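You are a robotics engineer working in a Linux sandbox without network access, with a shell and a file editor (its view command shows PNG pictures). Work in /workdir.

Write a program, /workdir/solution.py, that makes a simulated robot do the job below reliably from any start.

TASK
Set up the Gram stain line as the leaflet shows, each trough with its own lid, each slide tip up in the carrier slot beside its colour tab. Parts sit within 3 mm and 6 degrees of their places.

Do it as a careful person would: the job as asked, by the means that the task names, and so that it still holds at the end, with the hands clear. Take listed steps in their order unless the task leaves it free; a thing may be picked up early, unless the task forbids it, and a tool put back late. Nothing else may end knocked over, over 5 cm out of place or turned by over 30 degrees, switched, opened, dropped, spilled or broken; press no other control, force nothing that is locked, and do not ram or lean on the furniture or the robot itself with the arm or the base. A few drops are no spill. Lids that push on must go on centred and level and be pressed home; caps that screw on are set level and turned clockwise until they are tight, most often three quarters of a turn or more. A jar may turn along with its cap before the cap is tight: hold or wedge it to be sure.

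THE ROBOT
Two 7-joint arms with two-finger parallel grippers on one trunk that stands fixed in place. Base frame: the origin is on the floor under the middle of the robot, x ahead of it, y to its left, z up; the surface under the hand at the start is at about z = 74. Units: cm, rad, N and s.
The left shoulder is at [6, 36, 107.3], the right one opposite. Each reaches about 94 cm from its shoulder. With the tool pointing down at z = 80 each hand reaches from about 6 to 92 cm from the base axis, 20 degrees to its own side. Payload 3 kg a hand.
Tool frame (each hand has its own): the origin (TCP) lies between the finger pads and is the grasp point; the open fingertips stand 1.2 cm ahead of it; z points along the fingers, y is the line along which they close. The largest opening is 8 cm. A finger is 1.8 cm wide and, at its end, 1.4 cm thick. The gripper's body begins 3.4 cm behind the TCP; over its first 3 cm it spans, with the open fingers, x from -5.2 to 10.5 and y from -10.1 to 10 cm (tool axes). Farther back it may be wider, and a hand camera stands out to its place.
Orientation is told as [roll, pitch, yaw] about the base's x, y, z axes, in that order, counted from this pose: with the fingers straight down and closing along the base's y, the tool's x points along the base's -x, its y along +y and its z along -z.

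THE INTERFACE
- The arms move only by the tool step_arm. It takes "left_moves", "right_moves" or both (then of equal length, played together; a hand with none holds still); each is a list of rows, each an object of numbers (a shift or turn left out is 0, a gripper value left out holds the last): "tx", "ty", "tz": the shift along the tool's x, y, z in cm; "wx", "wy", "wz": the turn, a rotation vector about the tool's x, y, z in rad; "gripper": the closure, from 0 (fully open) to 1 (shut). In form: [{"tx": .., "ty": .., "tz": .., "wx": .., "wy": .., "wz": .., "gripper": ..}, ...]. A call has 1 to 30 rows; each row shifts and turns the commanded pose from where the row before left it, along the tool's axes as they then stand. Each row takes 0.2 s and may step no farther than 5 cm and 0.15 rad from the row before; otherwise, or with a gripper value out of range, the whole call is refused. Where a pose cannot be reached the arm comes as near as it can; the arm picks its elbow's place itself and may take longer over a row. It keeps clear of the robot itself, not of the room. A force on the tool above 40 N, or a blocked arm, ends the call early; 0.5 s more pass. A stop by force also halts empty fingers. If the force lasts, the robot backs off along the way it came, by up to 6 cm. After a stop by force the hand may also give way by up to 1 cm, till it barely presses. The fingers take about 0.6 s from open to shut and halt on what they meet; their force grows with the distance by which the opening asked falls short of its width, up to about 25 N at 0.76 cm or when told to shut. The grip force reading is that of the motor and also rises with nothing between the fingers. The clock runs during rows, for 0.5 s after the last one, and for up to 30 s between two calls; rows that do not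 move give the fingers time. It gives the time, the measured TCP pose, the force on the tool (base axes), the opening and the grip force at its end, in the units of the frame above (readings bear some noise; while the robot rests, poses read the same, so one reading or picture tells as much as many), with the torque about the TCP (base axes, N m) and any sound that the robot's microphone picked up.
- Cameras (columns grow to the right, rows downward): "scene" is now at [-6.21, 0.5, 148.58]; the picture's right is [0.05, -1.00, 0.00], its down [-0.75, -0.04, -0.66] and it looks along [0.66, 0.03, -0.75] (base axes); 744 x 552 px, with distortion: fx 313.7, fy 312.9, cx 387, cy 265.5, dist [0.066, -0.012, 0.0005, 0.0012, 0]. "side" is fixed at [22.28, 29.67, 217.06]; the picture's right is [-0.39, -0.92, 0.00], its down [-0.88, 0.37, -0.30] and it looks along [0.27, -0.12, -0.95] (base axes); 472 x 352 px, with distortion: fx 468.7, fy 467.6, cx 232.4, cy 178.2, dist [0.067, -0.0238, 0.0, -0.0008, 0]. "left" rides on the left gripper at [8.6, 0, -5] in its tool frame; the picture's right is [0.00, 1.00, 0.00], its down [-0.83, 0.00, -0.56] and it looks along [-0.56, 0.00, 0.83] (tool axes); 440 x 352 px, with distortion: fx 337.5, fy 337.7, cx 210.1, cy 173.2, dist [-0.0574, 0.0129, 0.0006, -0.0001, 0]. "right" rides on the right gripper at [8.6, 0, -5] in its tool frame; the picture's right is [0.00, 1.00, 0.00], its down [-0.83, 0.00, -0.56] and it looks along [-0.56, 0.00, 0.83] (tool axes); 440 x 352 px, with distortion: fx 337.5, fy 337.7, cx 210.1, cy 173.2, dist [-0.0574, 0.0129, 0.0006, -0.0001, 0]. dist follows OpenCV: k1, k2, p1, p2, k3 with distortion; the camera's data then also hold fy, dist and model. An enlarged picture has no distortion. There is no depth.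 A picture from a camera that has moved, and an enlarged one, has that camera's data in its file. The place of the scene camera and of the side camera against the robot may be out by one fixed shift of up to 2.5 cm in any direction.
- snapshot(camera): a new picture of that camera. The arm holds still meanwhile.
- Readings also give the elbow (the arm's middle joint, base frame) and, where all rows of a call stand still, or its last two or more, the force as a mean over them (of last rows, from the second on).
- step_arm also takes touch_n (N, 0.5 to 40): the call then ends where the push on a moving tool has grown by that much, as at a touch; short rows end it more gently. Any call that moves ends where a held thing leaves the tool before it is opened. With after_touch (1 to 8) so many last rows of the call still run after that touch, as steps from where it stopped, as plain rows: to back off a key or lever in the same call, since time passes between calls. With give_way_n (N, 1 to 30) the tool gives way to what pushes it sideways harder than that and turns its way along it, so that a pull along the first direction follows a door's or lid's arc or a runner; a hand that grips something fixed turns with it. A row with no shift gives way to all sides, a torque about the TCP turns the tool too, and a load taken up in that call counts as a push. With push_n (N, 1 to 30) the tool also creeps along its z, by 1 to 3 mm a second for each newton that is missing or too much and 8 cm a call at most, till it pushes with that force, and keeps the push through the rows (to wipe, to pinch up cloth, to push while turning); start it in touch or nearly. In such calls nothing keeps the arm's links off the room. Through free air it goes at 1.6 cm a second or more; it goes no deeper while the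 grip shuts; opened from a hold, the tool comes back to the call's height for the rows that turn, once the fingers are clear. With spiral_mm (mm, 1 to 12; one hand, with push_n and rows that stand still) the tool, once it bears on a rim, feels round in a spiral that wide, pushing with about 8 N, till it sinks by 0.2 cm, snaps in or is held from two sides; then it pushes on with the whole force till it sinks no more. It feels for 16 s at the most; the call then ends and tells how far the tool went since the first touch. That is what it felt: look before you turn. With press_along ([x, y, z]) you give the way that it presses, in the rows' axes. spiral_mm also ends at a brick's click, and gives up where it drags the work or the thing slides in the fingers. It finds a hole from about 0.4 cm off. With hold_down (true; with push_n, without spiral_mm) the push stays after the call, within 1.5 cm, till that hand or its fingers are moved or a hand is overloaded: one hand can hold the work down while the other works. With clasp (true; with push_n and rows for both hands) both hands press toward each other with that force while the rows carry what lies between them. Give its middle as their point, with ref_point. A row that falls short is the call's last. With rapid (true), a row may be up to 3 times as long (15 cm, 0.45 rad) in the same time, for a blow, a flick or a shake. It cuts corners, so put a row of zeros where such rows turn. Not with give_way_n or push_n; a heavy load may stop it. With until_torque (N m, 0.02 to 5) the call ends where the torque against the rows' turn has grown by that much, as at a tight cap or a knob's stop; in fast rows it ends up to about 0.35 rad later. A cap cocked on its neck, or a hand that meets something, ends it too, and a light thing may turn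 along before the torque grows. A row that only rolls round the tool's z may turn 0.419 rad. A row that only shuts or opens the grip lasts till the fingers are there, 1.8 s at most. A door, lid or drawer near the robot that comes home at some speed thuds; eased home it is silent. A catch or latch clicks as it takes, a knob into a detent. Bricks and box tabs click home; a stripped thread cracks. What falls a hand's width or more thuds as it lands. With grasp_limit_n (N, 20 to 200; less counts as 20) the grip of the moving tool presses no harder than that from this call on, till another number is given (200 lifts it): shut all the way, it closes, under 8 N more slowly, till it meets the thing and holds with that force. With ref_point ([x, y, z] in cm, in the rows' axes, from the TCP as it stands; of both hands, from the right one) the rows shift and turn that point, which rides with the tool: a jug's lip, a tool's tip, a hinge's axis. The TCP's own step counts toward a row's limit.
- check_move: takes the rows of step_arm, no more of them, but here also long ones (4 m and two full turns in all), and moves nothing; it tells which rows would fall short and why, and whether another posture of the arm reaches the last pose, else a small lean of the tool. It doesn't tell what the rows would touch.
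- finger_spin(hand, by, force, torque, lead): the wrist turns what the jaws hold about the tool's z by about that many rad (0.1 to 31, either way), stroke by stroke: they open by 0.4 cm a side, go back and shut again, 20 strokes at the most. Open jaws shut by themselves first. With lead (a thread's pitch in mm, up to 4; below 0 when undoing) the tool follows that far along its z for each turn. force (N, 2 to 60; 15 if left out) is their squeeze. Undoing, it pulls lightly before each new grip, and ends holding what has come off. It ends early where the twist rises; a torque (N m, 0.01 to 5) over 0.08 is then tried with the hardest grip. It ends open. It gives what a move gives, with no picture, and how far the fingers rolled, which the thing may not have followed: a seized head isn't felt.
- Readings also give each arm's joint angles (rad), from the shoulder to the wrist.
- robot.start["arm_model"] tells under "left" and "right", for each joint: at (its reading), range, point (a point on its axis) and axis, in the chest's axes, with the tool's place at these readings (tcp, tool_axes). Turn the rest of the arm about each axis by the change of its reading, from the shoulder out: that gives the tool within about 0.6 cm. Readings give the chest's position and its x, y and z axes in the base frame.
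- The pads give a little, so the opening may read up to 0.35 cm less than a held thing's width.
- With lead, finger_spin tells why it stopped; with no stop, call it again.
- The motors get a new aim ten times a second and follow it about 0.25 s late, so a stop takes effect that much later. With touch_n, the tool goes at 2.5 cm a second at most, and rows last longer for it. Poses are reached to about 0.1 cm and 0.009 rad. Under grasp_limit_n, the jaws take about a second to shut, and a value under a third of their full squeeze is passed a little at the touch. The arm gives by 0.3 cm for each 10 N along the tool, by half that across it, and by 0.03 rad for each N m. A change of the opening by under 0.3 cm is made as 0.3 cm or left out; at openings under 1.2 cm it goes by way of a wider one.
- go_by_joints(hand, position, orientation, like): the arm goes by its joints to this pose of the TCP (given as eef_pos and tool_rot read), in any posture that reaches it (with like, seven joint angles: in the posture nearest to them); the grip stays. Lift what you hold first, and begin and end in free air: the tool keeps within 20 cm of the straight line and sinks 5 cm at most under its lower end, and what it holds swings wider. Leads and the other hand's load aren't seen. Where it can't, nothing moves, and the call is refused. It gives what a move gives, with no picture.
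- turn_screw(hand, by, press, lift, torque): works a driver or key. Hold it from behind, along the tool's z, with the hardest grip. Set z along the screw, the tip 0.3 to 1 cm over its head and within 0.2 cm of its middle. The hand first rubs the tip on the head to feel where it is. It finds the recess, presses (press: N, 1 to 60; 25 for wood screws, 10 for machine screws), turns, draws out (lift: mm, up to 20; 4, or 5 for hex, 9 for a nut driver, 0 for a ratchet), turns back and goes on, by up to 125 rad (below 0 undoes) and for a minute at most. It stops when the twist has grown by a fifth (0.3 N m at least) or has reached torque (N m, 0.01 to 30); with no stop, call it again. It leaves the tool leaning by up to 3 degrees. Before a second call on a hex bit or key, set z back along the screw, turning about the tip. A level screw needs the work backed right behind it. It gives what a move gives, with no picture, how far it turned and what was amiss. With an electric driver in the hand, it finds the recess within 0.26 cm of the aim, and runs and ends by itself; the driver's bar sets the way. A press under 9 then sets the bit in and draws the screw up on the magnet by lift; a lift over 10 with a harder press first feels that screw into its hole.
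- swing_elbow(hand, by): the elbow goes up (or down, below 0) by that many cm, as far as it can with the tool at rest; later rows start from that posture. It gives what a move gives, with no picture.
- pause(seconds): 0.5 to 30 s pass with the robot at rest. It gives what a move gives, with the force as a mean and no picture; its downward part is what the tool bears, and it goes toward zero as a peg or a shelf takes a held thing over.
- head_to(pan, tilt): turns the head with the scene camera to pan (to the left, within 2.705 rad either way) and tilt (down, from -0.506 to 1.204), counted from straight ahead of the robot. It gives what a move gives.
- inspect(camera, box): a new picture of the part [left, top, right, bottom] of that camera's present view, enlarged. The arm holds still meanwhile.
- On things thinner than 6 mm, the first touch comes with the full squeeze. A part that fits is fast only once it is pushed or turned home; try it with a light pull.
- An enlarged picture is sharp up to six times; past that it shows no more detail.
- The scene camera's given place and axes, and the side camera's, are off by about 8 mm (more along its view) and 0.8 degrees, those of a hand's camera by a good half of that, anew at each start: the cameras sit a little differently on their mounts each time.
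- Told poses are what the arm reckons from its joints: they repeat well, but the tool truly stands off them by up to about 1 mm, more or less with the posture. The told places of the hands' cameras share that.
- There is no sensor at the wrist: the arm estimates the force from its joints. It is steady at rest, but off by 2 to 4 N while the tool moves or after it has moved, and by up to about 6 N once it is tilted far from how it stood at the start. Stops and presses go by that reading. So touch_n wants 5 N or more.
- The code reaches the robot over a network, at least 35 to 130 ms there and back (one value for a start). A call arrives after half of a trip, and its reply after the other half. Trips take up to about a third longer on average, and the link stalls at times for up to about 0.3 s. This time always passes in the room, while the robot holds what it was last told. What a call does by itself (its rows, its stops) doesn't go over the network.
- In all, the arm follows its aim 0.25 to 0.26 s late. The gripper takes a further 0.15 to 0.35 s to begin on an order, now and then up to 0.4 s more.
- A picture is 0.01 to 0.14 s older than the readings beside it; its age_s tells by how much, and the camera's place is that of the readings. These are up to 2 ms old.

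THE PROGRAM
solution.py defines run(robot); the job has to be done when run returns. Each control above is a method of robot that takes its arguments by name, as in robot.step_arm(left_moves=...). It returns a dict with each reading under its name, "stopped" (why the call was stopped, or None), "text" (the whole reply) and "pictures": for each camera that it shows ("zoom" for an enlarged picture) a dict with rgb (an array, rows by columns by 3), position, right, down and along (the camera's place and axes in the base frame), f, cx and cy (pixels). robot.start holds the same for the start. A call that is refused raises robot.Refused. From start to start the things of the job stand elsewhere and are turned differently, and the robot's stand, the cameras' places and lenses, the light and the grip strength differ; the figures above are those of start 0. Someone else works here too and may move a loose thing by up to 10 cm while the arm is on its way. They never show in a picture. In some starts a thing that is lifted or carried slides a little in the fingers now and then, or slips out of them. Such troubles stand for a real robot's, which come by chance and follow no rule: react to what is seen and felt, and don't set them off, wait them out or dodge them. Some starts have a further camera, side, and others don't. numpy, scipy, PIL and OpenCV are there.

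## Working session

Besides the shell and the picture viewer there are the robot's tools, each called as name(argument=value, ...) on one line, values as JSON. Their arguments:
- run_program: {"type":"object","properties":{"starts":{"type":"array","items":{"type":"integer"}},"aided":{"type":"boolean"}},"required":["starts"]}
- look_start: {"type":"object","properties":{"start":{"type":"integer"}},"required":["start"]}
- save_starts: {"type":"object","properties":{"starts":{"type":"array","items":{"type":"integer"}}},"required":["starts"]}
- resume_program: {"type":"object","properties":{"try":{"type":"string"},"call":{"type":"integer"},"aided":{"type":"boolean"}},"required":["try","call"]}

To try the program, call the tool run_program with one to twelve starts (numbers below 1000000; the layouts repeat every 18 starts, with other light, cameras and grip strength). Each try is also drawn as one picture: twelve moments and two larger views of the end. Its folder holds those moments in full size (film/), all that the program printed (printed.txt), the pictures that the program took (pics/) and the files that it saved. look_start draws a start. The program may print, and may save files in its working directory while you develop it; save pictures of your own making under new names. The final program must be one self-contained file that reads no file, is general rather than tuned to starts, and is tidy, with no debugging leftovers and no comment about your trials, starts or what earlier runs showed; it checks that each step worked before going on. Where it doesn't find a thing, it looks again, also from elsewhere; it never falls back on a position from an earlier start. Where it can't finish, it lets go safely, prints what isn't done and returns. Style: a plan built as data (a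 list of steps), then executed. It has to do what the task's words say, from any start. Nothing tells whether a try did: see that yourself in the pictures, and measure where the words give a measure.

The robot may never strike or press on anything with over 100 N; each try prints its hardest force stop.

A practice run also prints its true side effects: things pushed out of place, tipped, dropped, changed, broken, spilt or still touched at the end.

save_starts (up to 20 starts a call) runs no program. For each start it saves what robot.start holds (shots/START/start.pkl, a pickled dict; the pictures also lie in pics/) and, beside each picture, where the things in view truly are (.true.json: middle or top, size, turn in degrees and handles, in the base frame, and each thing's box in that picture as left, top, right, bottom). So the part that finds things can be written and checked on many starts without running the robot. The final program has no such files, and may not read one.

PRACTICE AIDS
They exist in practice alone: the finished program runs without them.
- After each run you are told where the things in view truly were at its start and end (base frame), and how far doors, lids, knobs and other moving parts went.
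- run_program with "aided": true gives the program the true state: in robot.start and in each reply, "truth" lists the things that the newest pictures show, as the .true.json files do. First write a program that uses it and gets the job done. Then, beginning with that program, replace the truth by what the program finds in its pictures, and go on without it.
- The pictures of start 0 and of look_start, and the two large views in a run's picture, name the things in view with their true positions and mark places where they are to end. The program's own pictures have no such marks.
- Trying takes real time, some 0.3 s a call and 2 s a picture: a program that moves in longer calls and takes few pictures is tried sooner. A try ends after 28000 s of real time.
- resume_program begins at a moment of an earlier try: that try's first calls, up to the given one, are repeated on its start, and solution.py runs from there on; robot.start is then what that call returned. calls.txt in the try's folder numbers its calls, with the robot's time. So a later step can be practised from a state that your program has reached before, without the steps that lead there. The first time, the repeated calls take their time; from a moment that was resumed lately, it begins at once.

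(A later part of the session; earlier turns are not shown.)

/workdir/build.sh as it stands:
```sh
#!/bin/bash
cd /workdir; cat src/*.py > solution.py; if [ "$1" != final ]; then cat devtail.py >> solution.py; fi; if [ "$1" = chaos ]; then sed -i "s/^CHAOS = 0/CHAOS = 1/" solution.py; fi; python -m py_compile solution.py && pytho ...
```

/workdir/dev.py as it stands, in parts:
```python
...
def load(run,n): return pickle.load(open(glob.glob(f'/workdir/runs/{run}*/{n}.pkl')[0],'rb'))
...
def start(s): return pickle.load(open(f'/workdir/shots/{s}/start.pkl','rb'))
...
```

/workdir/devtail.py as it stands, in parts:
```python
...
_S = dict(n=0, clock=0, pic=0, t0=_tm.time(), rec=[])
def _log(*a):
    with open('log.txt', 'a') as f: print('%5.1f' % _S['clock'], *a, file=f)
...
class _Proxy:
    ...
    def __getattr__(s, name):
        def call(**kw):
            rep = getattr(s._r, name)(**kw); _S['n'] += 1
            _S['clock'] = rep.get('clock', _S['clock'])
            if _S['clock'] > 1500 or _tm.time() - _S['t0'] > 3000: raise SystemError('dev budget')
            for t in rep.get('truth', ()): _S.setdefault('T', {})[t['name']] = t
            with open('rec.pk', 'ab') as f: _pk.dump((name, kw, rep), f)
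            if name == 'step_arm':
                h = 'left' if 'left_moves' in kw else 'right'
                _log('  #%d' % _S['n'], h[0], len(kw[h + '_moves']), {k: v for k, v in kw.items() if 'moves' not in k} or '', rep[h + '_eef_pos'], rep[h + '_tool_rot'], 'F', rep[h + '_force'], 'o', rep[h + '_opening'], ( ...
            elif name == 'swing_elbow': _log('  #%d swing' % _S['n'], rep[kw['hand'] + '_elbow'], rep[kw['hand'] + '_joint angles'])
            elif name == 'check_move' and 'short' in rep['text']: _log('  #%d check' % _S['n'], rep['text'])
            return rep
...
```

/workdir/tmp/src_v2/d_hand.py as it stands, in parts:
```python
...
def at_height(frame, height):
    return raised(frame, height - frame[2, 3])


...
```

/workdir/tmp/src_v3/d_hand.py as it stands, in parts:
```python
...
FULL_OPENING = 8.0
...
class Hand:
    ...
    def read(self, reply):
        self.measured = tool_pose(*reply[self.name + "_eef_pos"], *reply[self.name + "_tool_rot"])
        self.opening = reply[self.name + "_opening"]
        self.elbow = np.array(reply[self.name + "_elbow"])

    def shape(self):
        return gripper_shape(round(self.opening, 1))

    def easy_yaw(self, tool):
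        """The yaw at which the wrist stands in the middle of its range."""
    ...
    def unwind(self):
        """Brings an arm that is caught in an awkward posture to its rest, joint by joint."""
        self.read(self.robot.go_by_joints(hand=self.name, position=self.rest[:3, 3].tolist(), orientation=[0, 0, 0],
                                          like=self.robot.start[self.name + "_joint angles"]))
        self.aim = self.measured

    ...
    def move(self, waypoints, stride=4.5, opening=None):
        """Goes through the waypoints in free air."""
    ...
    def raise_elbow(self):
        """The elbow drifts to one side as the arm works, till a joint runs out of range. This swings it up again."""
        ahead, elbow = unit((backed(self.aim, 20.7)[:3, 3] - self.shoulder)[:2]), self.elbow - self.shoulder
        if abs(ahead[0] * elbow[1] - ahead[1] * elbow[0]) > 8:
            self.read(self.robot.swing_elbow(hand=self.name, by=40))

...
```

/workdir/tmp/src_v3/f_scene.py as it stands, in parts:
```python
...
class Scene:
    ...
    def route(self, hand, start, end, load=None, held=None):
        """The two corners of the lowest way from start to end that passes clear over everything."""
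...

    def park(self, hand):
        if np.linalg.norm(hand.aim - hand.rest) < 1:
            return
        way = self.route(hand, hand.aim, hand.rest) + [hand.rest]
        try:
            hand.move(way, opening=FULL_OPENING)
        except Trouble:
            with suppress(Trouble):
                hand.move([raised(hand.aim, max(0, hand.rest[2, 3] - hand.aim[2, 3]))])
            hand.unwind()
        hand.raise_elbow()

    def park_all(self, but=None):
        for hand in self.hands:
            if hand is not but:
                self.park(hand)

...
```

```bash
cd /workdir && grep -h swing runs/012*/log.txt | python -c "
import sys,re,numpy as np
R=np.array([eval(l[l.rindex('['):]) for l in sys.stdin]); print(len(R)); print(np.round(np.quantile(R,[0,.02,.1,.5,.9,.98,1],axis=0),2))
"; grep -c check runs/012*/log.txt | head -20; grep -h "swing" runs/012*/log.txt | awk '{j=$7; gsub(/[\[,]/,"",j); if (j+0>1.6||j+0<-1.6) print}' | head -20; python - <<'E'
import pickle
s=pickle.load(open('/workdir/shots/0/start.pkl','rb')); print(s['arm_model']['left']['range'])
E
```

```text
111
[[-2.83 -1.62 -1.6   1.47 -1.44  0.65 -2.79]
 [-1.74 -0.85 -0.34  1.65 -0.6   0.71 -2.68]
 [-0.79 -0.84 -0.29  2.05 -0.27  0.8  -0.72]
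 [-0.26 -0.82 -0.2   2.85 -0.18  1.11 -0.33]
 [-0.16  0.41  0.51  2.86  0.1   1.12  0.13]
 [ 0.65  0.72  2.08  2.86  0.33  1.32  1.1 ]
 [ 2.86  1.08  2.52  2.87  0.36  1.67  1.56]]
runs/012_start19/log.txt:21
runs/012_start20/log.txt:33
runs/012_start21/log.txt:34
runs/012_start22/log.txt:53
runs/012_start23/log.txt:33
runs/012_start25/log.txt:33
runs/012_start27/log.txt:32
runs/012_start28/log.txt:32
runs/012_start29/log.txt:35
runs/012_start30/log.txt:41
runs/012_start42/log.txt:35
runs/012_start44/log.txt:45
429.4   #255 swing [15.0, -19.5, 134.01] [-1.812, -0.389, 2.524, 2.262, 0.065, 0.649, -1.155]
447.2   #265 swing [-15.9, -48.8, 127.79] [-2.834, 1.07, 2.402, 2.815, -0.66, 1.319, 0.079]
489.9   #280 swing [-15.88, -49.3, 127.52] [-2.819, 1.08, 2.391, 2.81, -0.672, 1.335, 0.093]
311.7   #187 swing [38.59, 36.89, 105.6] [2.861, -1.616, -1.604, 2.307, -1.44, 1.667, 1.136]
[[-2.86234, 2.86234], [-1.72788, 1.72788], [-2.86234, 2.86234], [0.10472, 3.03687], [-2.86234, 2.86234], [-0.57596, 3.12414], [-3.64774, 2.07694]]
```

```bash
cd /workdir && grep -h check runs/012*/log.txt | grep '#' | cut -c1-220 | sed 's/^.*check//' | sed 's/[0-9.]\+/N/g' | sort | uniq -c | sort -rn | head -8; grep -l '#255 swing \[15.0' runs/012*/log.txt; grep -l '#187 swing \[38.59' runs/012*/log.txt
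```

```text
      2  right hand would fall short: row N, N, N, N, N, N, N, N, N, N, N, N, N, N, N (row N: joint N, N at its end (N is at the shoulder); short by N cm and N rad; another posture of the arm reac
      1  right hand would fall short: row N, N, N, N, N, N, N, N, N, N, N, N, N, N, N, N, N (row N: the arm would meet the robot's body; short by N cm and N rad; another posture of the arm reache
      1  right hand would fall short: row N, N, N, N, N, N, N, N, N, N, N, N, N, N, N, N, N (row N: joint N, N at its end (N is at the shoulder); short by N cm and N rad; another posture of the 
      1  right hand would fall short: row N, N, N, N, N, N, N, N, N, N, N, N (row N: joint N, N at its end (N is at the shoulder); short by N cm and N rad; another posture of the arm reaches the last
      1  right hand would fall short: row N, N, N, N, N, N, N, N (row N: joint N, N at its end (N is at the shoulder); short by N cm and N rad; another posture of the arm reaches the last pose)
      1  left hand would fall short: row N, N, N, N, N, N, N, N, N, N, N, N, N, N, N, N, N, N (row N: joint N, N at its end (N is at the shoulder); short by N cm and N rad; another posture of th
      1  left hand would fall short: row N, N, N, N, N, N, N, N, N, N, N, N (row N: joint N, N at its end (N is at the shoulder); short by N cm and N rad; another posture of the arm reaches the la
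      1  left hand would fall short: row N, N, N, N, N, N, N, N (row N: joint N at its end (N is at the shoulder); short by N cm and N rad; another posture of the arm reaches the last pose)
runs/012_start19/log.txt
runs/012_start44/log.txt
```

```bash
cd /workdir && grep -n "swing\|short\|choose" runs/012_start44/log.txt | cut -c1-200 | sed -n 1,60p | grep -B4 -A6 '#187 swing'; awk '/#183 /,/#200 /' runs/012_start44/log.txt | grep -v "track\|settle\|fit" | cut -c1-170
```

```text
197:275.2   #167 check right hand would fall short: row 3, 4, 5, 6, 7, 8, 9, 10, 11, 12, 13, 14, 15, 16, 17 (row 3: joint 2, 4 at its end (1 is at the shoulder); short by 8.5 cm and 0.175 rad; another
198:275.2 choose red lid ('right', 1.4, '[40.97 -7.53 82.50|-0.000 0.420 0.001]', '[28.40 -28.53 76.70|-0.000 0.420 0.595]') (1.3s)
221:304.9   #184 check left hand would fall short: row 5 (row 5: the arm would meet the robot's body; short by 1.7 cm and 0.035 rad; another posture of the arm reaches the last pose)
222:304.9 choose teal drip pan ('left', 0.3, '[34.92 -15.14 77.19|0.000 0.200 -1.570]', '[21.52 -4.50 76.69|0.000 0.200 -0.898]') (3.3s)
224:311.7   #187 swing [38.59, 36.89, 105.6] [2.861, -1.616, -1.604, 2.307, -1.44, 1.667, 1.136]
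225:311.7   #188 check left hand would fall short: row 10, 11, 12, 13, 14, 15, 22, 24 (row 10: joint 1 at its end (1 is at the shoulder); short by 0.7 cm and 0.035 rad; another posture of the arm reac
227:311.7   #189 check left hand would fall short: row 11, 12, 13, 14, 15, 22, 24 (row 11: joint 1 at its end (1 is at the shoulder); short by 0.6 cm and 0.017 rad; another posture of the arm reaches 
228:311.7   #190 check left hand would fall short: row 7, 9, 10, 11, 12, 13, 14, 15, 21, 22, 23, 24 (row 7: joint 1, 2 at its end (1 is at the shoulder); short by 1.0 cm and 0.0 rad; another posture o
229:311.7   #191 check left hand would fall short: row 13, 14, 15, 16 (row 13: joint 1 at its end (1 is at the shoulder); short by 2.7 cm and 0.105 rad; another posture of the arm reaches the last pos
230:318.0   #192 l 17  [28.35, 28.57, 96.38] [0.04, 0.068, -0.346] F [-1.3, -1.2, 2.1] o 7.97  ["left hand out of reach, approached as far as the arm canrow 10 (row 10: the arm would meet the robot's 
232:322.9   #195 check right hand would fall short: row 3, 4, 5, 6, 7, 8, 9, 10, 11, 12, 13, 14, 15, 16, 17, 18, 19 (row 3: joint 2, 4 at its end (1 is at the shoulder); short by 1.0 cm and 0.035 rad;
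304.9   #183 r 14  [31.89, -50.04, 103.9] [0.005, 0.0, -0.004] F [0.8, 0.6, 1.5] o 8.0   
304.9   #184 check left hand would fall short: row 5 (row 5: the arm would meet the robot's body; short by 1.7 cm and 0.035 rad; another posture of the arm reaches the la
304.9 choose teal drip pan ('left', 0.3, '[34.92 -15.14 77.19|0.000 0.200 -1.570]', '[21.52 -4.50 76.69|0.000 0.200 -0.898]') (3.3s)
310.9   #186 l 17  [22.5, -5.75, 84.33] [0.003, 0.206, -0.899] F [-0.3, 0.1, 1.0] o 1.48   
311.7   #187 swing [38.59, 36.89, 105.6] [2.861, -1.616, -1.604, 2.307, -1.44, 1.667, 1.136]
311.7   #188 check left hand would fall short: row 10, 11, 12, 13, 14, 15, 22, 24 (row 10: joint 1 at its end (1 is at the shoulder); short by 0.7 cm and 0.035 rad; anoth
311.7 pick teal drip pan (False, '[48.72 27.79 73.94|0.000 0.002 2.885]', 'TRUE [25.7, -1.2, 75.1] yaw -51.0 tilt 0 z [74.0, 76.2]') (0.2s)
311.7   #189 check left hand would fall short: row 11, 12, 13, 14, 15, 22, 24 (row 11: joint 1 at its end (1 is at the shoulder); short by 0.6 cm and 0.017 rad; another p
311.7   #190 check left hand would fall short: row 7, 9, 10, 11, 12, 13, 14, 15, 21, 22, 23, 24 (row 7: joint 1, 2 at its end (1 is at the shoulder); short by 1.0 cm and 
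311.7   #191 check left hand would fall short: row 13, 14, 15, 16 (row 13: joint 1 at its end (1 is at the shoulder); short by 2.7 cm and 0.105 rad; another posture of th
318.0   #192 l 17  [28.35, 28.57, 96.38] [0.04, 0.068, -0.346] F [-1.3, -1.2, 2.1] o 7.97  ["left hand out of reach, approached as far as the arm canrow 10 (row 10: the a
319.6   #193 l 5  [28.29, 28.59, 104.06] [0.04, 0.068, -0.346] F [-1.0, 0.9, 1.1] o 7.97   
322.9   #195 check right hand would fall short: row 3, 4, 5, 6, 7, 8, 9, 10, 11, 12, 13, 14, 15, 16, 17, 18, 19 (row 3: joint 2, 4 at its end (1 is at the shoulder); shor
322.9   #196 check right hand would fall short: row 3, 4, 5, 6, 7, 8, 9, 10, 11, 12, 13, 14, 15, 16, 17, 18, 19 (row 3: the arm would meet the robot's body; short by 1.6 
322.9   #197 check right hand would fall short: row 3, 4, 5, 6, 7, 8, 9, 10, 11, 12, 13, 14 (row 3: joint 2, 4 at its end (1 is at the shoulder); short by 2.9 cm and 0.12
322.9 choose teal drip pan ('left', 0.3, '[34.92 -15.14 77.30|-0.000 0.420 -1.570]', '[21.52 -4.50 76.80|0.000 0.420 -0.898]') (4.2s)
329.2   #199 l 20  [23.64, -7.02, 83.87] [0.007, 0.426, -0.894] F [-1.8, -0.3, 1.5] o 1.52   
333.7   #202 l 16 {'touch_n': 7.0} [21.57, -4.54, 76.64] [0.002, 0.421, -0.887] F [-1.6, -0.6, 2.9] o 1.52   
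334.9   #203 l 1 {'grasp_limit_n': 200} [21.58, -4.54, 76.64] [0.002, 0.421, -0.887] F [-1.7, -0.6, 2.9] o 0.23   
334.9 pick teal drip pan (True, '[25.60 -1.29 73.95|-0.000 -0.001 0.683]', 'TRUE [25.6, -1.2, 75.1] yaw -51.0 tilt 0 z [74.0, 76.2]') (0.8s)
338.7   #205 l 14  [35.0, -15.08, 87.1] [-0.004, 0.417, -1.571] F [-2.2, -1.1, -0.2] o 0.23   
338.7 check_hold left ('[40.14 -15.08 84.40|-0.003 0.004 0.002]', 'TRUE [40.2, -15.1, 85.5] yaw -90.0 tilt 0 z [84.4, 86.7]') (0.1s)
343.0   #207 l 18 {'touch_n': 7.0} [35.02, -15.04, 79.06] [0.003, 0.419, -1.567] F [-1.5, -1.4, 0.8] o 0.23   
343.0 check_hold left ('[40.21 -15.20 76.70|-0.016 -0.004 0.000]', 'TRUE [40.3, -15.0, 77.5] yaw -90.0 tilt 0 z [76.4, 78.6]') (0.3s)
346.6   #209 l 12 {'touch_n': 7.0} [35.01, -15.06, 77.18] [0.002, 0.433, -1.567] F [-0.8, -2.1, 1.6] o 0.23 the force on the tool changed by  
352.9   #210 l 2 {'push_n': 10, 'spiral_mm': 5, 'press_along': [-0.4195958196706874, -0.001815420887320257, 0.9077092333792173]} [34.87, -15.14, 77.2] [0.005, 0.433, -1.5
352.9 check_hold left ('[39.98 -15.18 74.44|-0.003 -0.004 0.003]', 'TRUE [40.1, -15.1, 75.7] yaw -90.0 tilt 1 z [74.5, 76.9]') (0.5s)
354.6   #212 l 1  [34.87, -15.14, 77.2] [0.005, 0.433, -1.566] F [-0.8, -1.4, 0.1] o 1.43   
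356.6   #213 l 7  [34.82, -18.49, 84.49] [0.005, 0.433, -1.566] F [-1.5, -0.8, -0.8] o 1.43   
356.6 release left teal drip pan ('[40.04 -15.13 74.42|-0.002 -0.004 0.004]', 'TRUE [40.2, -15.1, 75.6] yaw -90.0 tilt 0 z [74.5, 76.7]') (0.0s)
356.6 inspect_seat teal drip pan (True, '[40.17 -15.13 74.49|0.000 0.000 0.001]') (0.6s)
356.6 choose black carrier ('left', 3.6, '[44.17 -15.13 78.34|0.000 0.200 0.001]', '[27.75 -17.71 77.54|0.000 0.200 -1.386]') (6.9s)
366.0   #216 l 6  [28.13, -19.26, 85.28] [0.004, 0.204, -1.387] F [0.3, 0.7, 1.7] o 4.42   
370.8   #219 l 16 {'touch_n': 7.0} [27.78, -17.65, 77.5] [0.002, 0.196, -1.389] F [0.6, -0.4, 1.4] o 4.42   
372.2   #220 l 1 {'grasp_limit_n': 200} [27.8, -17.65, 77.51] [0.002, 0.196, -1.387] F [0.6, -0.3, 1.3] o 3.55   
372.2 pick black carrier (True, '[27.01 -13.78 73.93|-0.001 0.001 1.754]', 'TRUE [27.1, -13.8, 75.7] yaw 10.0 tilt 0 z [74.0, 77.4]') (1.0s)
377.0   #222 l 19  [44.16, -15.01, 81.51] [0.0, 0.201, 0.002] F [-2.1, 0.7, 0.2] o 3.55   
377.0 check_hold left ('[40.15 -15.06 76.99|0.001 0.003 -3.140]', 'TRUE [40.2, -15.0, 79.7] yaw 90.0 tilt 0 z [78.0, 81.5]') (0.4s)
378.5   #224 l 2 {'touch_n': 7.0} [44.2, -15.1, 81.86] [0.0, 0.201, 0.0] F [-0.9, 0.5, -0.4] o 3.55   
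378.5 check_hold left ('[40.20 -15.16 77.36|0.001 0.002 -3.141]', 'TRUE [40.2, -15.1, 80.1] yaw 90.0 tilt 0 z [78.4, 81.8]') (0.0s)
382.6   #226 l 15 {'touch_n': 7.0} [44.21, -15.05, 78.85] [0.0, 0.201, 0.0] F [-1.6, -0.1, 3.2] o 3.55   
383.8   #227 l 1  [44.21, -15.06, 78.87] [0.0, 0.201, 0.0] F [-1.5, -0.1, 3.8] o 4.35   
385.8   #228 l 7  [45.74, -15.03, 86.69] [0.0, 0.201, 0.0] F [-0.7, 1.8, 0.2] o 4.35   
385.8 release left black carrier ('[40.25 -15.08 74.28|0.000 0.002 -3.140]', 'TRUE [40.2, -15.1, 76.6] yaw 90.0 tilt 0 z [74.9, 78.3]') (0.0s)
385.8 inspect_seat black carrier (True, '[40.18 -15.13 74.79|0.000 0.000 -0.000]') (0.5s)
390.9   #230 l 19  [31.85, 49.91, 104.21] [-0.002, 0.002, 0.002] F [0.3, 0.0, 0.5] o 7.95   
392.5   #231 swing [-11.6, 32.39, 134.61] [-0.291, -0.831, -0.199, 2.852, -0.162, 1.119, -0.353]
392.5 choose white slide ('right', 2.6, '[43.93 -15.13 82.34|-0.000 -0.000 -0.000]', '[52.39 -9.43 81.94|0.000 -0.000 0.001]') (0.3s)
396.1   #233 r 14  [52.45, -9.49, 90.02] [-0.002, 0.0, -0.003] F [0.0, 0.6, 0.4] o 3.8   
400.9   #236 r 17 {'touch_n': 7.0} [52.02, -9.41, 81.96] [0.003, -0.037, 0.002] F [0.1, 0.3, 2.3] o 3.8   
402.3   #237 r 1 {'grasp_limit_n': 20} [52.02, -9.42, 81.96] [0.003, -0.037, 0.002] F [0.1, 0.3, 2.2] o 2.55   
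402.3 pick white slide (True, '[52.42 -9.40 74.69|-0.001 -0.058 -0.000]', 'TRUE [52.3, -9.4, 78.6] yaw -90.0 tilt 2 z [74.8, 82.4]') (0.8s)
405.1   #239 r 10  [43.96, -15.13, 87.18] [0.003, 0.021, 0.0] F [1.1, 0.8, -0.3] o 2.55   
405.1 check_hold right ('[43.94 -15.13 79.88|-0.001 -0.000 -0.001]', 'TRUE [44.0, -15.1, 83.8] yaw -90.0 tilt 1 z [80.0, 87.6]') (0.2s)
406.6   #241 r 4 {'touch_n': 7.0} [44.0, -15.14, 86.25] [0.003, 0.021, 0.002] F [0.6, -0.8, 1.8] o 2.55   
406.6 check_hold right ('[43.89 -15.12 78.95|-0.001 -0.000 0.000]', 'TRUE [43.9, -15.1, 82.8] yaw -90.0 tilt 1 z [79.0, 86.6]') (0.1s)
411.4   #243 r 19 {'touch_n': 7.0} [43.99, -15.29, 82.47] [0.003, 0.021, 0.002] F [-1.9, -0.5, 2.3] o 2.55 the force on the tool changed by  
412.6   #244 r 1  [44.0, -15.29, 82.46] [0.003, 0.023, 0.002] F [-1.7, -0.6, 1.6] o 3.75   
414.6   #245 r 7  [44.17, -15.37, 90.41] [0.003, 0.023, 0.002] F [0.8, -0.9, -0.6] o 3.75   
414.6 release right white slide ('[43.91 -15.31 75.22|-0.002 -0.001 0.001]', 'TRUE [44.0, -15.3, 79.1] yaw -90.0 tilt 1 z [75.3, 82.9]') (0.0s)
414.6 inspect_seat white slide (True, '[43.93 -15.13 75.19|0.000 0.000 -0.000]') (0.2s)
414.6 choose orange slide ('right', 2.6, '[42.43 -15.13 82.34|-0.000 -0.000 -0.000]', '[52.37 7.37 81.94|0.000 -0.000 0.001]') (0.5s)
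417.8   #248 r 9  [52.29, 7.3, 90.01] [0.005, 0.005, 0.003] F [0.2, -1.2, 0.8] o 3.75   
422.6   #251 r 18 {'touch_n': 7.0} [52.52, 7.41, 82.0] [-0.003, 0.016, -0.005] F [0.4, 0.8, 0.8] o 3.75   
424.2   #252 r 1 {'grasp_limit_n': 20} [52.52, 7.41, 82.01] [-0.003, 0.016, -0.005] F [0.5, 0.8, 0.8] o 2.55   
424.2 pick orange slide (True, '[52.47 7.37 74.70|-0.002 0.003 -0.001]', 'TRUE [52.5, 7.4, 78.6] yaw -90.0 tilt 2 z [74.8, 82.4]') (0.6s)
428.5   #254 r 16  [42.5, -15.2, 91.29] [-0.002, 0.018, -0.007] F [1.6, 0.9, 0.4] o 2.55   
428.5 check_hold right ('[42.46 -15.19 83.96|-0.001 0.004 -0.002]', 'TRUE [42.5, -15.2, 87.8] yaw -90.0 tilt 2 z [84.0, 91.6]') (0.1s)
431.6   #256 r 12 {'touch_n': 7.0} [42.52, -15.13, 86.19] [-0.001, 0.009, 0.002] F [0.7, 0.7, 1.1] o 2.55   
431.6 check_hold right ('[42.53 -15.13 78.87|-0.000 -0.005 0.007]', 'TRUE [42.6, -15.1, 82.7] yaw -90.0 tilt 2 z [78.9, 86.5]') (0.1s)
436.5   #258 r 19 {'touch_n': 7.0} [42.58, -15.21, 82.56] [-0.001, 0.016, 0.01] F [0.3, 0.0, 2.9] o 2.55 the force on the tool changed by  
437.5   #259 r 1  [42.58, -15.21, 82.56] [-0.001, 0.016, 0.01] F [0.5, 0.1, 1.0] o 3.75   
439.4   #260 r 7  [42.62, -15.31, 90.57] [-0.001, 0.016, 0.01] F [0.4, -1.0, 0.5] o 3.75   
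439.4 release right orange slide ('[42.48 -15.23 75.25|0.001 0.003 0.015]', 'TRUE [42.5, -15.2, 79.1] yaw -89.0 tilt 0 z [75.3, 82.9]') (0.0s)
439.4 inspect_seat orange slide (True, '[42.43 -15.13 75.19|0.000 0.000 -0.000]') (0.1s)
439.4 choose yellow slide ('right', 2.6, '[40.93 -15.13 82.34|-0.000 -0.000 -0.000]', '[52.37 1.77 81.94|0.000 -0.000 0.001]') (0.3s)
442.2   #263 r 8  [52.26, 1.83, 89.99] [0.004, 0.004, 0.009] F [0.2, -0.7, 0.3] o 3.75   
446.9   #266 r 18 {'touch_n': 7.0} [52.02, 1.77, 81.93] [0.0, -0.05, 0.002] F [1.0, -0.6, 1.7] o 3.75   
448.5   #267 r 1 {'grasp_limit_n': 20} [52.02, 1.77, 81.93] [0.0, -0.05, -0.007] F [0.8, -1.1, 1.2] o 2.55   
448.5 pick yellow slide (True, '[52.48 1.78 74.69|0.001 -0.071 -0.000]', 'TRUE [52.3, 1.8, 78.6] yaw -90.0 tilt 2 z [74.8, 82.4]') (0.5s)
452.2   #269 r 14  [41.04, -15.17, 91.22] [-0.004, 0.021, -0.003] F [1.6, -0.4, -0.6] o 2.55   
452.2 check_hold right ('[40.98 -15.17 83.97|-0.002 0.001 0.005]', 'TRUE [41.0, -15.2, 87.8] yaw -90.0 tilt 2 z [84.0, 91.6]') (0.2s)
455.4   #271 r 12 {'touch_n': 7.0} [40.98, -15.12, 86.26] [-0.003, 0.021, -0.011] F [1.0, 0.4, 2.0] o 2.55   
455.4 check_hold right ('[40.92 -15.14 79.01|-0.002 0.000 -0.004]', 'TRUE [41.0, -15.1, 82.9] yaw -90.0 tilt 2 z [79.1, 86.7]') (0.1s)
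460.2   #273 r 19 {'touch_n': 7.0} [41.16, -15.21, 82.45] [0.006, 0.021, 0.005] F [0.7, 0.5, 2.9] o 2.55 the force on the tool changed by  
461.2   #274 r 1  [41.15, -15.22, 82.45] [0.006, 0.021, 0.005] F [0.8, 0.2, 1.0] o 3.75   
463.2   #275 r 7  [41.27, -15.25, 90.44] [-0.002, 0.019, 0.005] F [1.4, -0.4, -0.2] o 3.75   
463.2 release right yellow slide ('[41.04 -15.18 75.22|0.007 -0.000 0.013]', 'TRUE [41.2, -15.2, 79.1] yaw -89.0 tilt 2 z [75.3, 82.9]') (0.0s)
463.2 inspect_seat yellow slide (True, '[40.93 -15.13 75.19|0.000 0.000 -0.000]') (0.1s)
463.2 choose blue slide ('right', 2.6, '[39.43 -15.13 82.34|-0.000 -0.000 -0.000]', '[52.40 -15.03 81.94|0.000 -0.000 0.001]') (0.2s)
465.4   #278 r 6  [52.34, -15.1, 89.91] [0.002, 0.0, 0.0] F [1.3, 0.1, -0.3] o 3.75   
470.1   #281 r 18 {'touch_n': 7.0} [52.56, -15.01, 82.05] [0.002, 0.018, 0.0] F [1.5, -0.2, 0.8] o 3.75   
471.5   #282 r 1 {'grasp_limit_n': 20} [52.56, -14.93, 82.03] [0.002, 0.018, 0.0] F [1.5, -0.3, 0.8] o 2.55   
471.5 pick blue slide (True, '[52.41 -14.96 74.73|-0.005 0.018 -0.000]', 'TRUE [52.5, -14.9, 78.6] yaw -90.0 tilt 3 z [74.8, 82.4]') (0.5s)
474.8   #284 r 12  [39.49, -15.17, 91.32] [0.005, 0.002, -0.002] F [2.1, -0.9, 0.5] o 2.55   
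474.8 check_hold right ('[39.45 -15.17 84.00|-0.000 0.002 -0.003]', 'TRUE [39.5, -15.2, 87.9] yaw -90.0 tilt 1 z [84.0, 91.7]') (0.1s)
478.0   #286 r 12 {'touch_n': 7.0} [39.43, -15.12, 86.28] [0.005, 0.002, -0.002] F [0.1, -1.3, 1.8] o 2.55   
478.0 check_hold right ('[39.42 -15.11 78.95|-0.000 0.002 -0.003]', 'TRUE [39.5, -15.1, 82.8] yaw -90.0 tilt 1 z [79.0, 86.6]') (0.2s)
482.9   #288 r 19 {'touch_n': 7.0} [39.58, -15.08, 82.53] [0.005, -0.007, 0.014] F [-0.5, -1.0, 3.5] o 2.55 the force on the tool changed by  
483.9   #289 r 1  [39.48, -15.13, 82.55] [0.005, -0.007, 0.014] F [0.6, -1.3, 0.9] o 3.75   
485.9   #290 r 7  [39.52, -15.19, 90.55] [0.007, -0.007, 0.014] F [0.9, -0.6, 1.8] o 3.75   
485.9 release right blue slide ('[39.57 -15.12 75.23|-0.001 -0.007 0.013]', 'TRUE [39.6, -15.1, 79.1] yaw -89.0 tilt 2 z [75.3, 82.9]') (0.0s)
485.9 inspect_seat blue slide (True, '[39.43 -15.13 75.19|0.000 0.000 -0.000]') (0.1s)
485.9 choose pink slide ('right', 2.6, '[37.93 -15.13 82.34|-0.000 -0.000 -0.000]', '[52.36 12.97 81.94|0.000 -0.000 0.001]') (0.4s)
489.1   #293 r 10  [52.31, 12.92, 89.91] [0.0, 0.005, 0.0] F [0.3, -1.3, 0.5] o 3.75   
493.7   #296 r 17 {'touch_n': 7.0} [52.42, 12.97, 81.98] [0.002, 0.023, 0.0] F [2.1, 0.0, 0.8] o 3.75   
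495.1   #297 r 1 {'grasp_limit_n': 20} [52.42, 12.98, 81.99] [0.002, 0.023, 0.0] F [2.2, 0.0, 0.8] o 2.55   
495.1 pick pink slide (True, '[52.48 12.97 74.68|-0.001 -0.001 -0.001]', 'TRUE [52.5, 13.0, 78.6] yaw -90.0 tilt 2 z [74.8, 82.4]') (0.6s)
499.6   #299 r 18  [37.87, -15.14, 91.33] [0.004, 0.025, 0.0] F [2.3, 0.0, 0.6] o 2.55   
499.6 check_hold right ('[37.90 -15.09 84.05|0.001 0.001 -0.002]', 'TRUE [38.0, -15.1, 87.9] yaw -90.0 tilt 2 z [84.1, 91.7]') (0.1s)
502.8   #301 r 12 {'touch_n': 7.0} [37.95, -15.13, 86.2] [0.004, 0.025, 0.0] F [1.5, -1.3, 0.5] o 2.55   
502.8 check_hold right ('[37.95 -15.10 78.93|0.001 0.001 -0.001]', 'TRUE [38.0, -15.1, 82.7] yaw -90.0 tilt 2 z [78.9, 86.5]') (0.2s)
507.6   #303 r 19 {'touch_n': 7.0} [37.98, -15.18, 82.54] [-0.005, 0.021, 0.009] F [0.2, 0.1, 1.9] o 2.55 the force on the tool changed by  
508.8   #304 r 1  [37.98, -15.18, 82.54] [-0.005, 0.021, 0.009] F [0.5, 0.1, 0.4] o 3.75   
510.8   #305 r 7  [38.14, -15.21, 90.52] [-0.005, 0.021, 0.009] F [0.8, -1.4, 0.5] o 3.75   
510.8 release right pink slide ('[37.98 -15.25 75.29|-0.007 -0.003 0.008]', 'TRUE [38.0, -15.2, 79.1] yaw -89.0 tilt 0 z [75.3, 82.9]') (0.0s)
510.8 inspect_seat pink slide (True, '[37.93 -15.13 75.19|0.000 0.000 -0.000]') (0.1s)
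510.8 choose green slide ('right', 2.6, '[36.43 -15.13 82.34|-0.000 -0.000 -0.000]', '[52.38 -3.83 81.94|0.000 -0.000 0.001]') (0.4s)
513.6   #308 r 8  [52.39, -3.8, 89.93] [0.0, 0.005, 0.007] F [0.5, -0.7, 1.0] o 3.75   
518.0   #311 r 17 {'touch_n': 7.0} [52.51, -3.8, 81.9] [0.0, 0.012, 0.0] F [2.3, -0.4, 1.7] o 3.75   
519.4   #312 r 1 {'grasp_limit_n': 20} [52.46, -3.81, 81.9] [0.0, 0.012, 0.0] F [1.6, -0.1, 2.6] o 2.55   
519.4 pick green slide (True, '[52.50 -3.81 74.70|-0.001 -0.002 0.001]', 'TRUE [52.5, -3.8, 78.6] yaw -90.0 tilt 2 z [74.8, 82.4]') (0.4s)
523.1   #314 r 14  [36.39, -15.07, 91.18] [0.002, 0.014, 0.0] F [1.5, -0.8, -0.2] o 2.55   
523.1 check_hold right ('[36.41 -15.05 83.96|0.001 -0.002 0.001]', 'TRUE [36.4, -15.1, 87.8] yaw -90.0 tilt 2 z [84.0, 91.6]') (0.1s)
526.3   #316 r 12 {'touch_n': 7.0} [36.44, -15.18, 86.11] [0.002, 0.014, 0.0] F [2.6, -1.4, 0.7] o 2.55   
526.3 check_hold right ('[36.47 -15.14 78.91|0.001 -0.002 0.001]', 'TRUE [36.5, -15.2, 82.8] yaw -90.0 tilt 2 z [79.0, 86.6]') (0.1s)
531.0   #318 r 19 {'touch_n': 7.0} [36.41, -15.16, 82.44] [0.002, 0.014, 0.0] F [1.2, -2.3, 1.7] o 2.55 the force on the tool changed by  
532.0   #319 r 1  [36.41, -15.16, 82.43] [0.002, 0.014, 0.0] F [1.4, -2.3, 0.6] o 3.75   
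534.0   #320 r 7  [36.45, -15.19, 90.4] [0.002, 0.014, 0.0] F [0.9, -1.1, -0.1] o 3.75   
534.0 release right green slide ('[36.40 -15.16 75.24|0.002 -0.002 0.001]', 'TRUE [36.5, -15.1, 79.1] yaw -90.0 tilt 2 z [75.3, 82.9]') (0.0s)
534.0 inspect_seat green slide (True, '[36.43 -15.13 75.19|0.000 0.000 -0.000]') (0.1s)
537.2   #322 r 12  [32.0, -50.03, 104.05] [0.002, 0.004, 0.0] F [0.6, 0.0, 0.3] o 7.95   
537.2 review [] (1.4s)
```

```bash
cd /workdir && python - <<'E'
p='src/d_hand.py'; s=open(p).read()
s=s.replace('''        self.elbow = np.array(reply[self.name + "_elbow"])
''','''        self.elbow = np.array(reply[self.name + "_elbow"])
        self.wound_up = np.abs(reply[self.name + "_joint angles"])[[0, 2]].max() > 1.6

    def resting(self):
        return np.linalg.norm(self.aim - self.rest) < 1
''')
open(p,'w').write(s)
p='src/f_scene.py'; s=open(p).read()
a=s.index("    def park(self, hand):"); b=s.index("    def park_all(")
s=s[:a]+'''    def park(self, hand):
        if hand.resting():
            return
        with suppress(Trouble):
            hand.move(self.route(hand, hand.aim, hand.rest) + [hand.rest], opening=FULL_OPENING)
            hand.raise_elbow()
        if hand.wound_up or not hand.resting():
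            with suppress(Trouble):
                hand.move([at_height(hand.aim, max(hand.aim[2, 3], hand.rest[2, 3]))])
            hand.unwind()

'''+s[b:]
open(p,'w').write(s)
s=open('devtail.py').read()
s=s.replace("            elif name == 'swing_elbow'","            elif name == 'go_by_joints': _log('  #%d UNWIND' % _S['n'], rep[kw['hand'] + '_joint angles'], rep['stopped'])\n            elif name == 'swing_elbow'")
open('devtail.py','w').write(s)
E
./build.sh chaos
```

```text
(no output)
```

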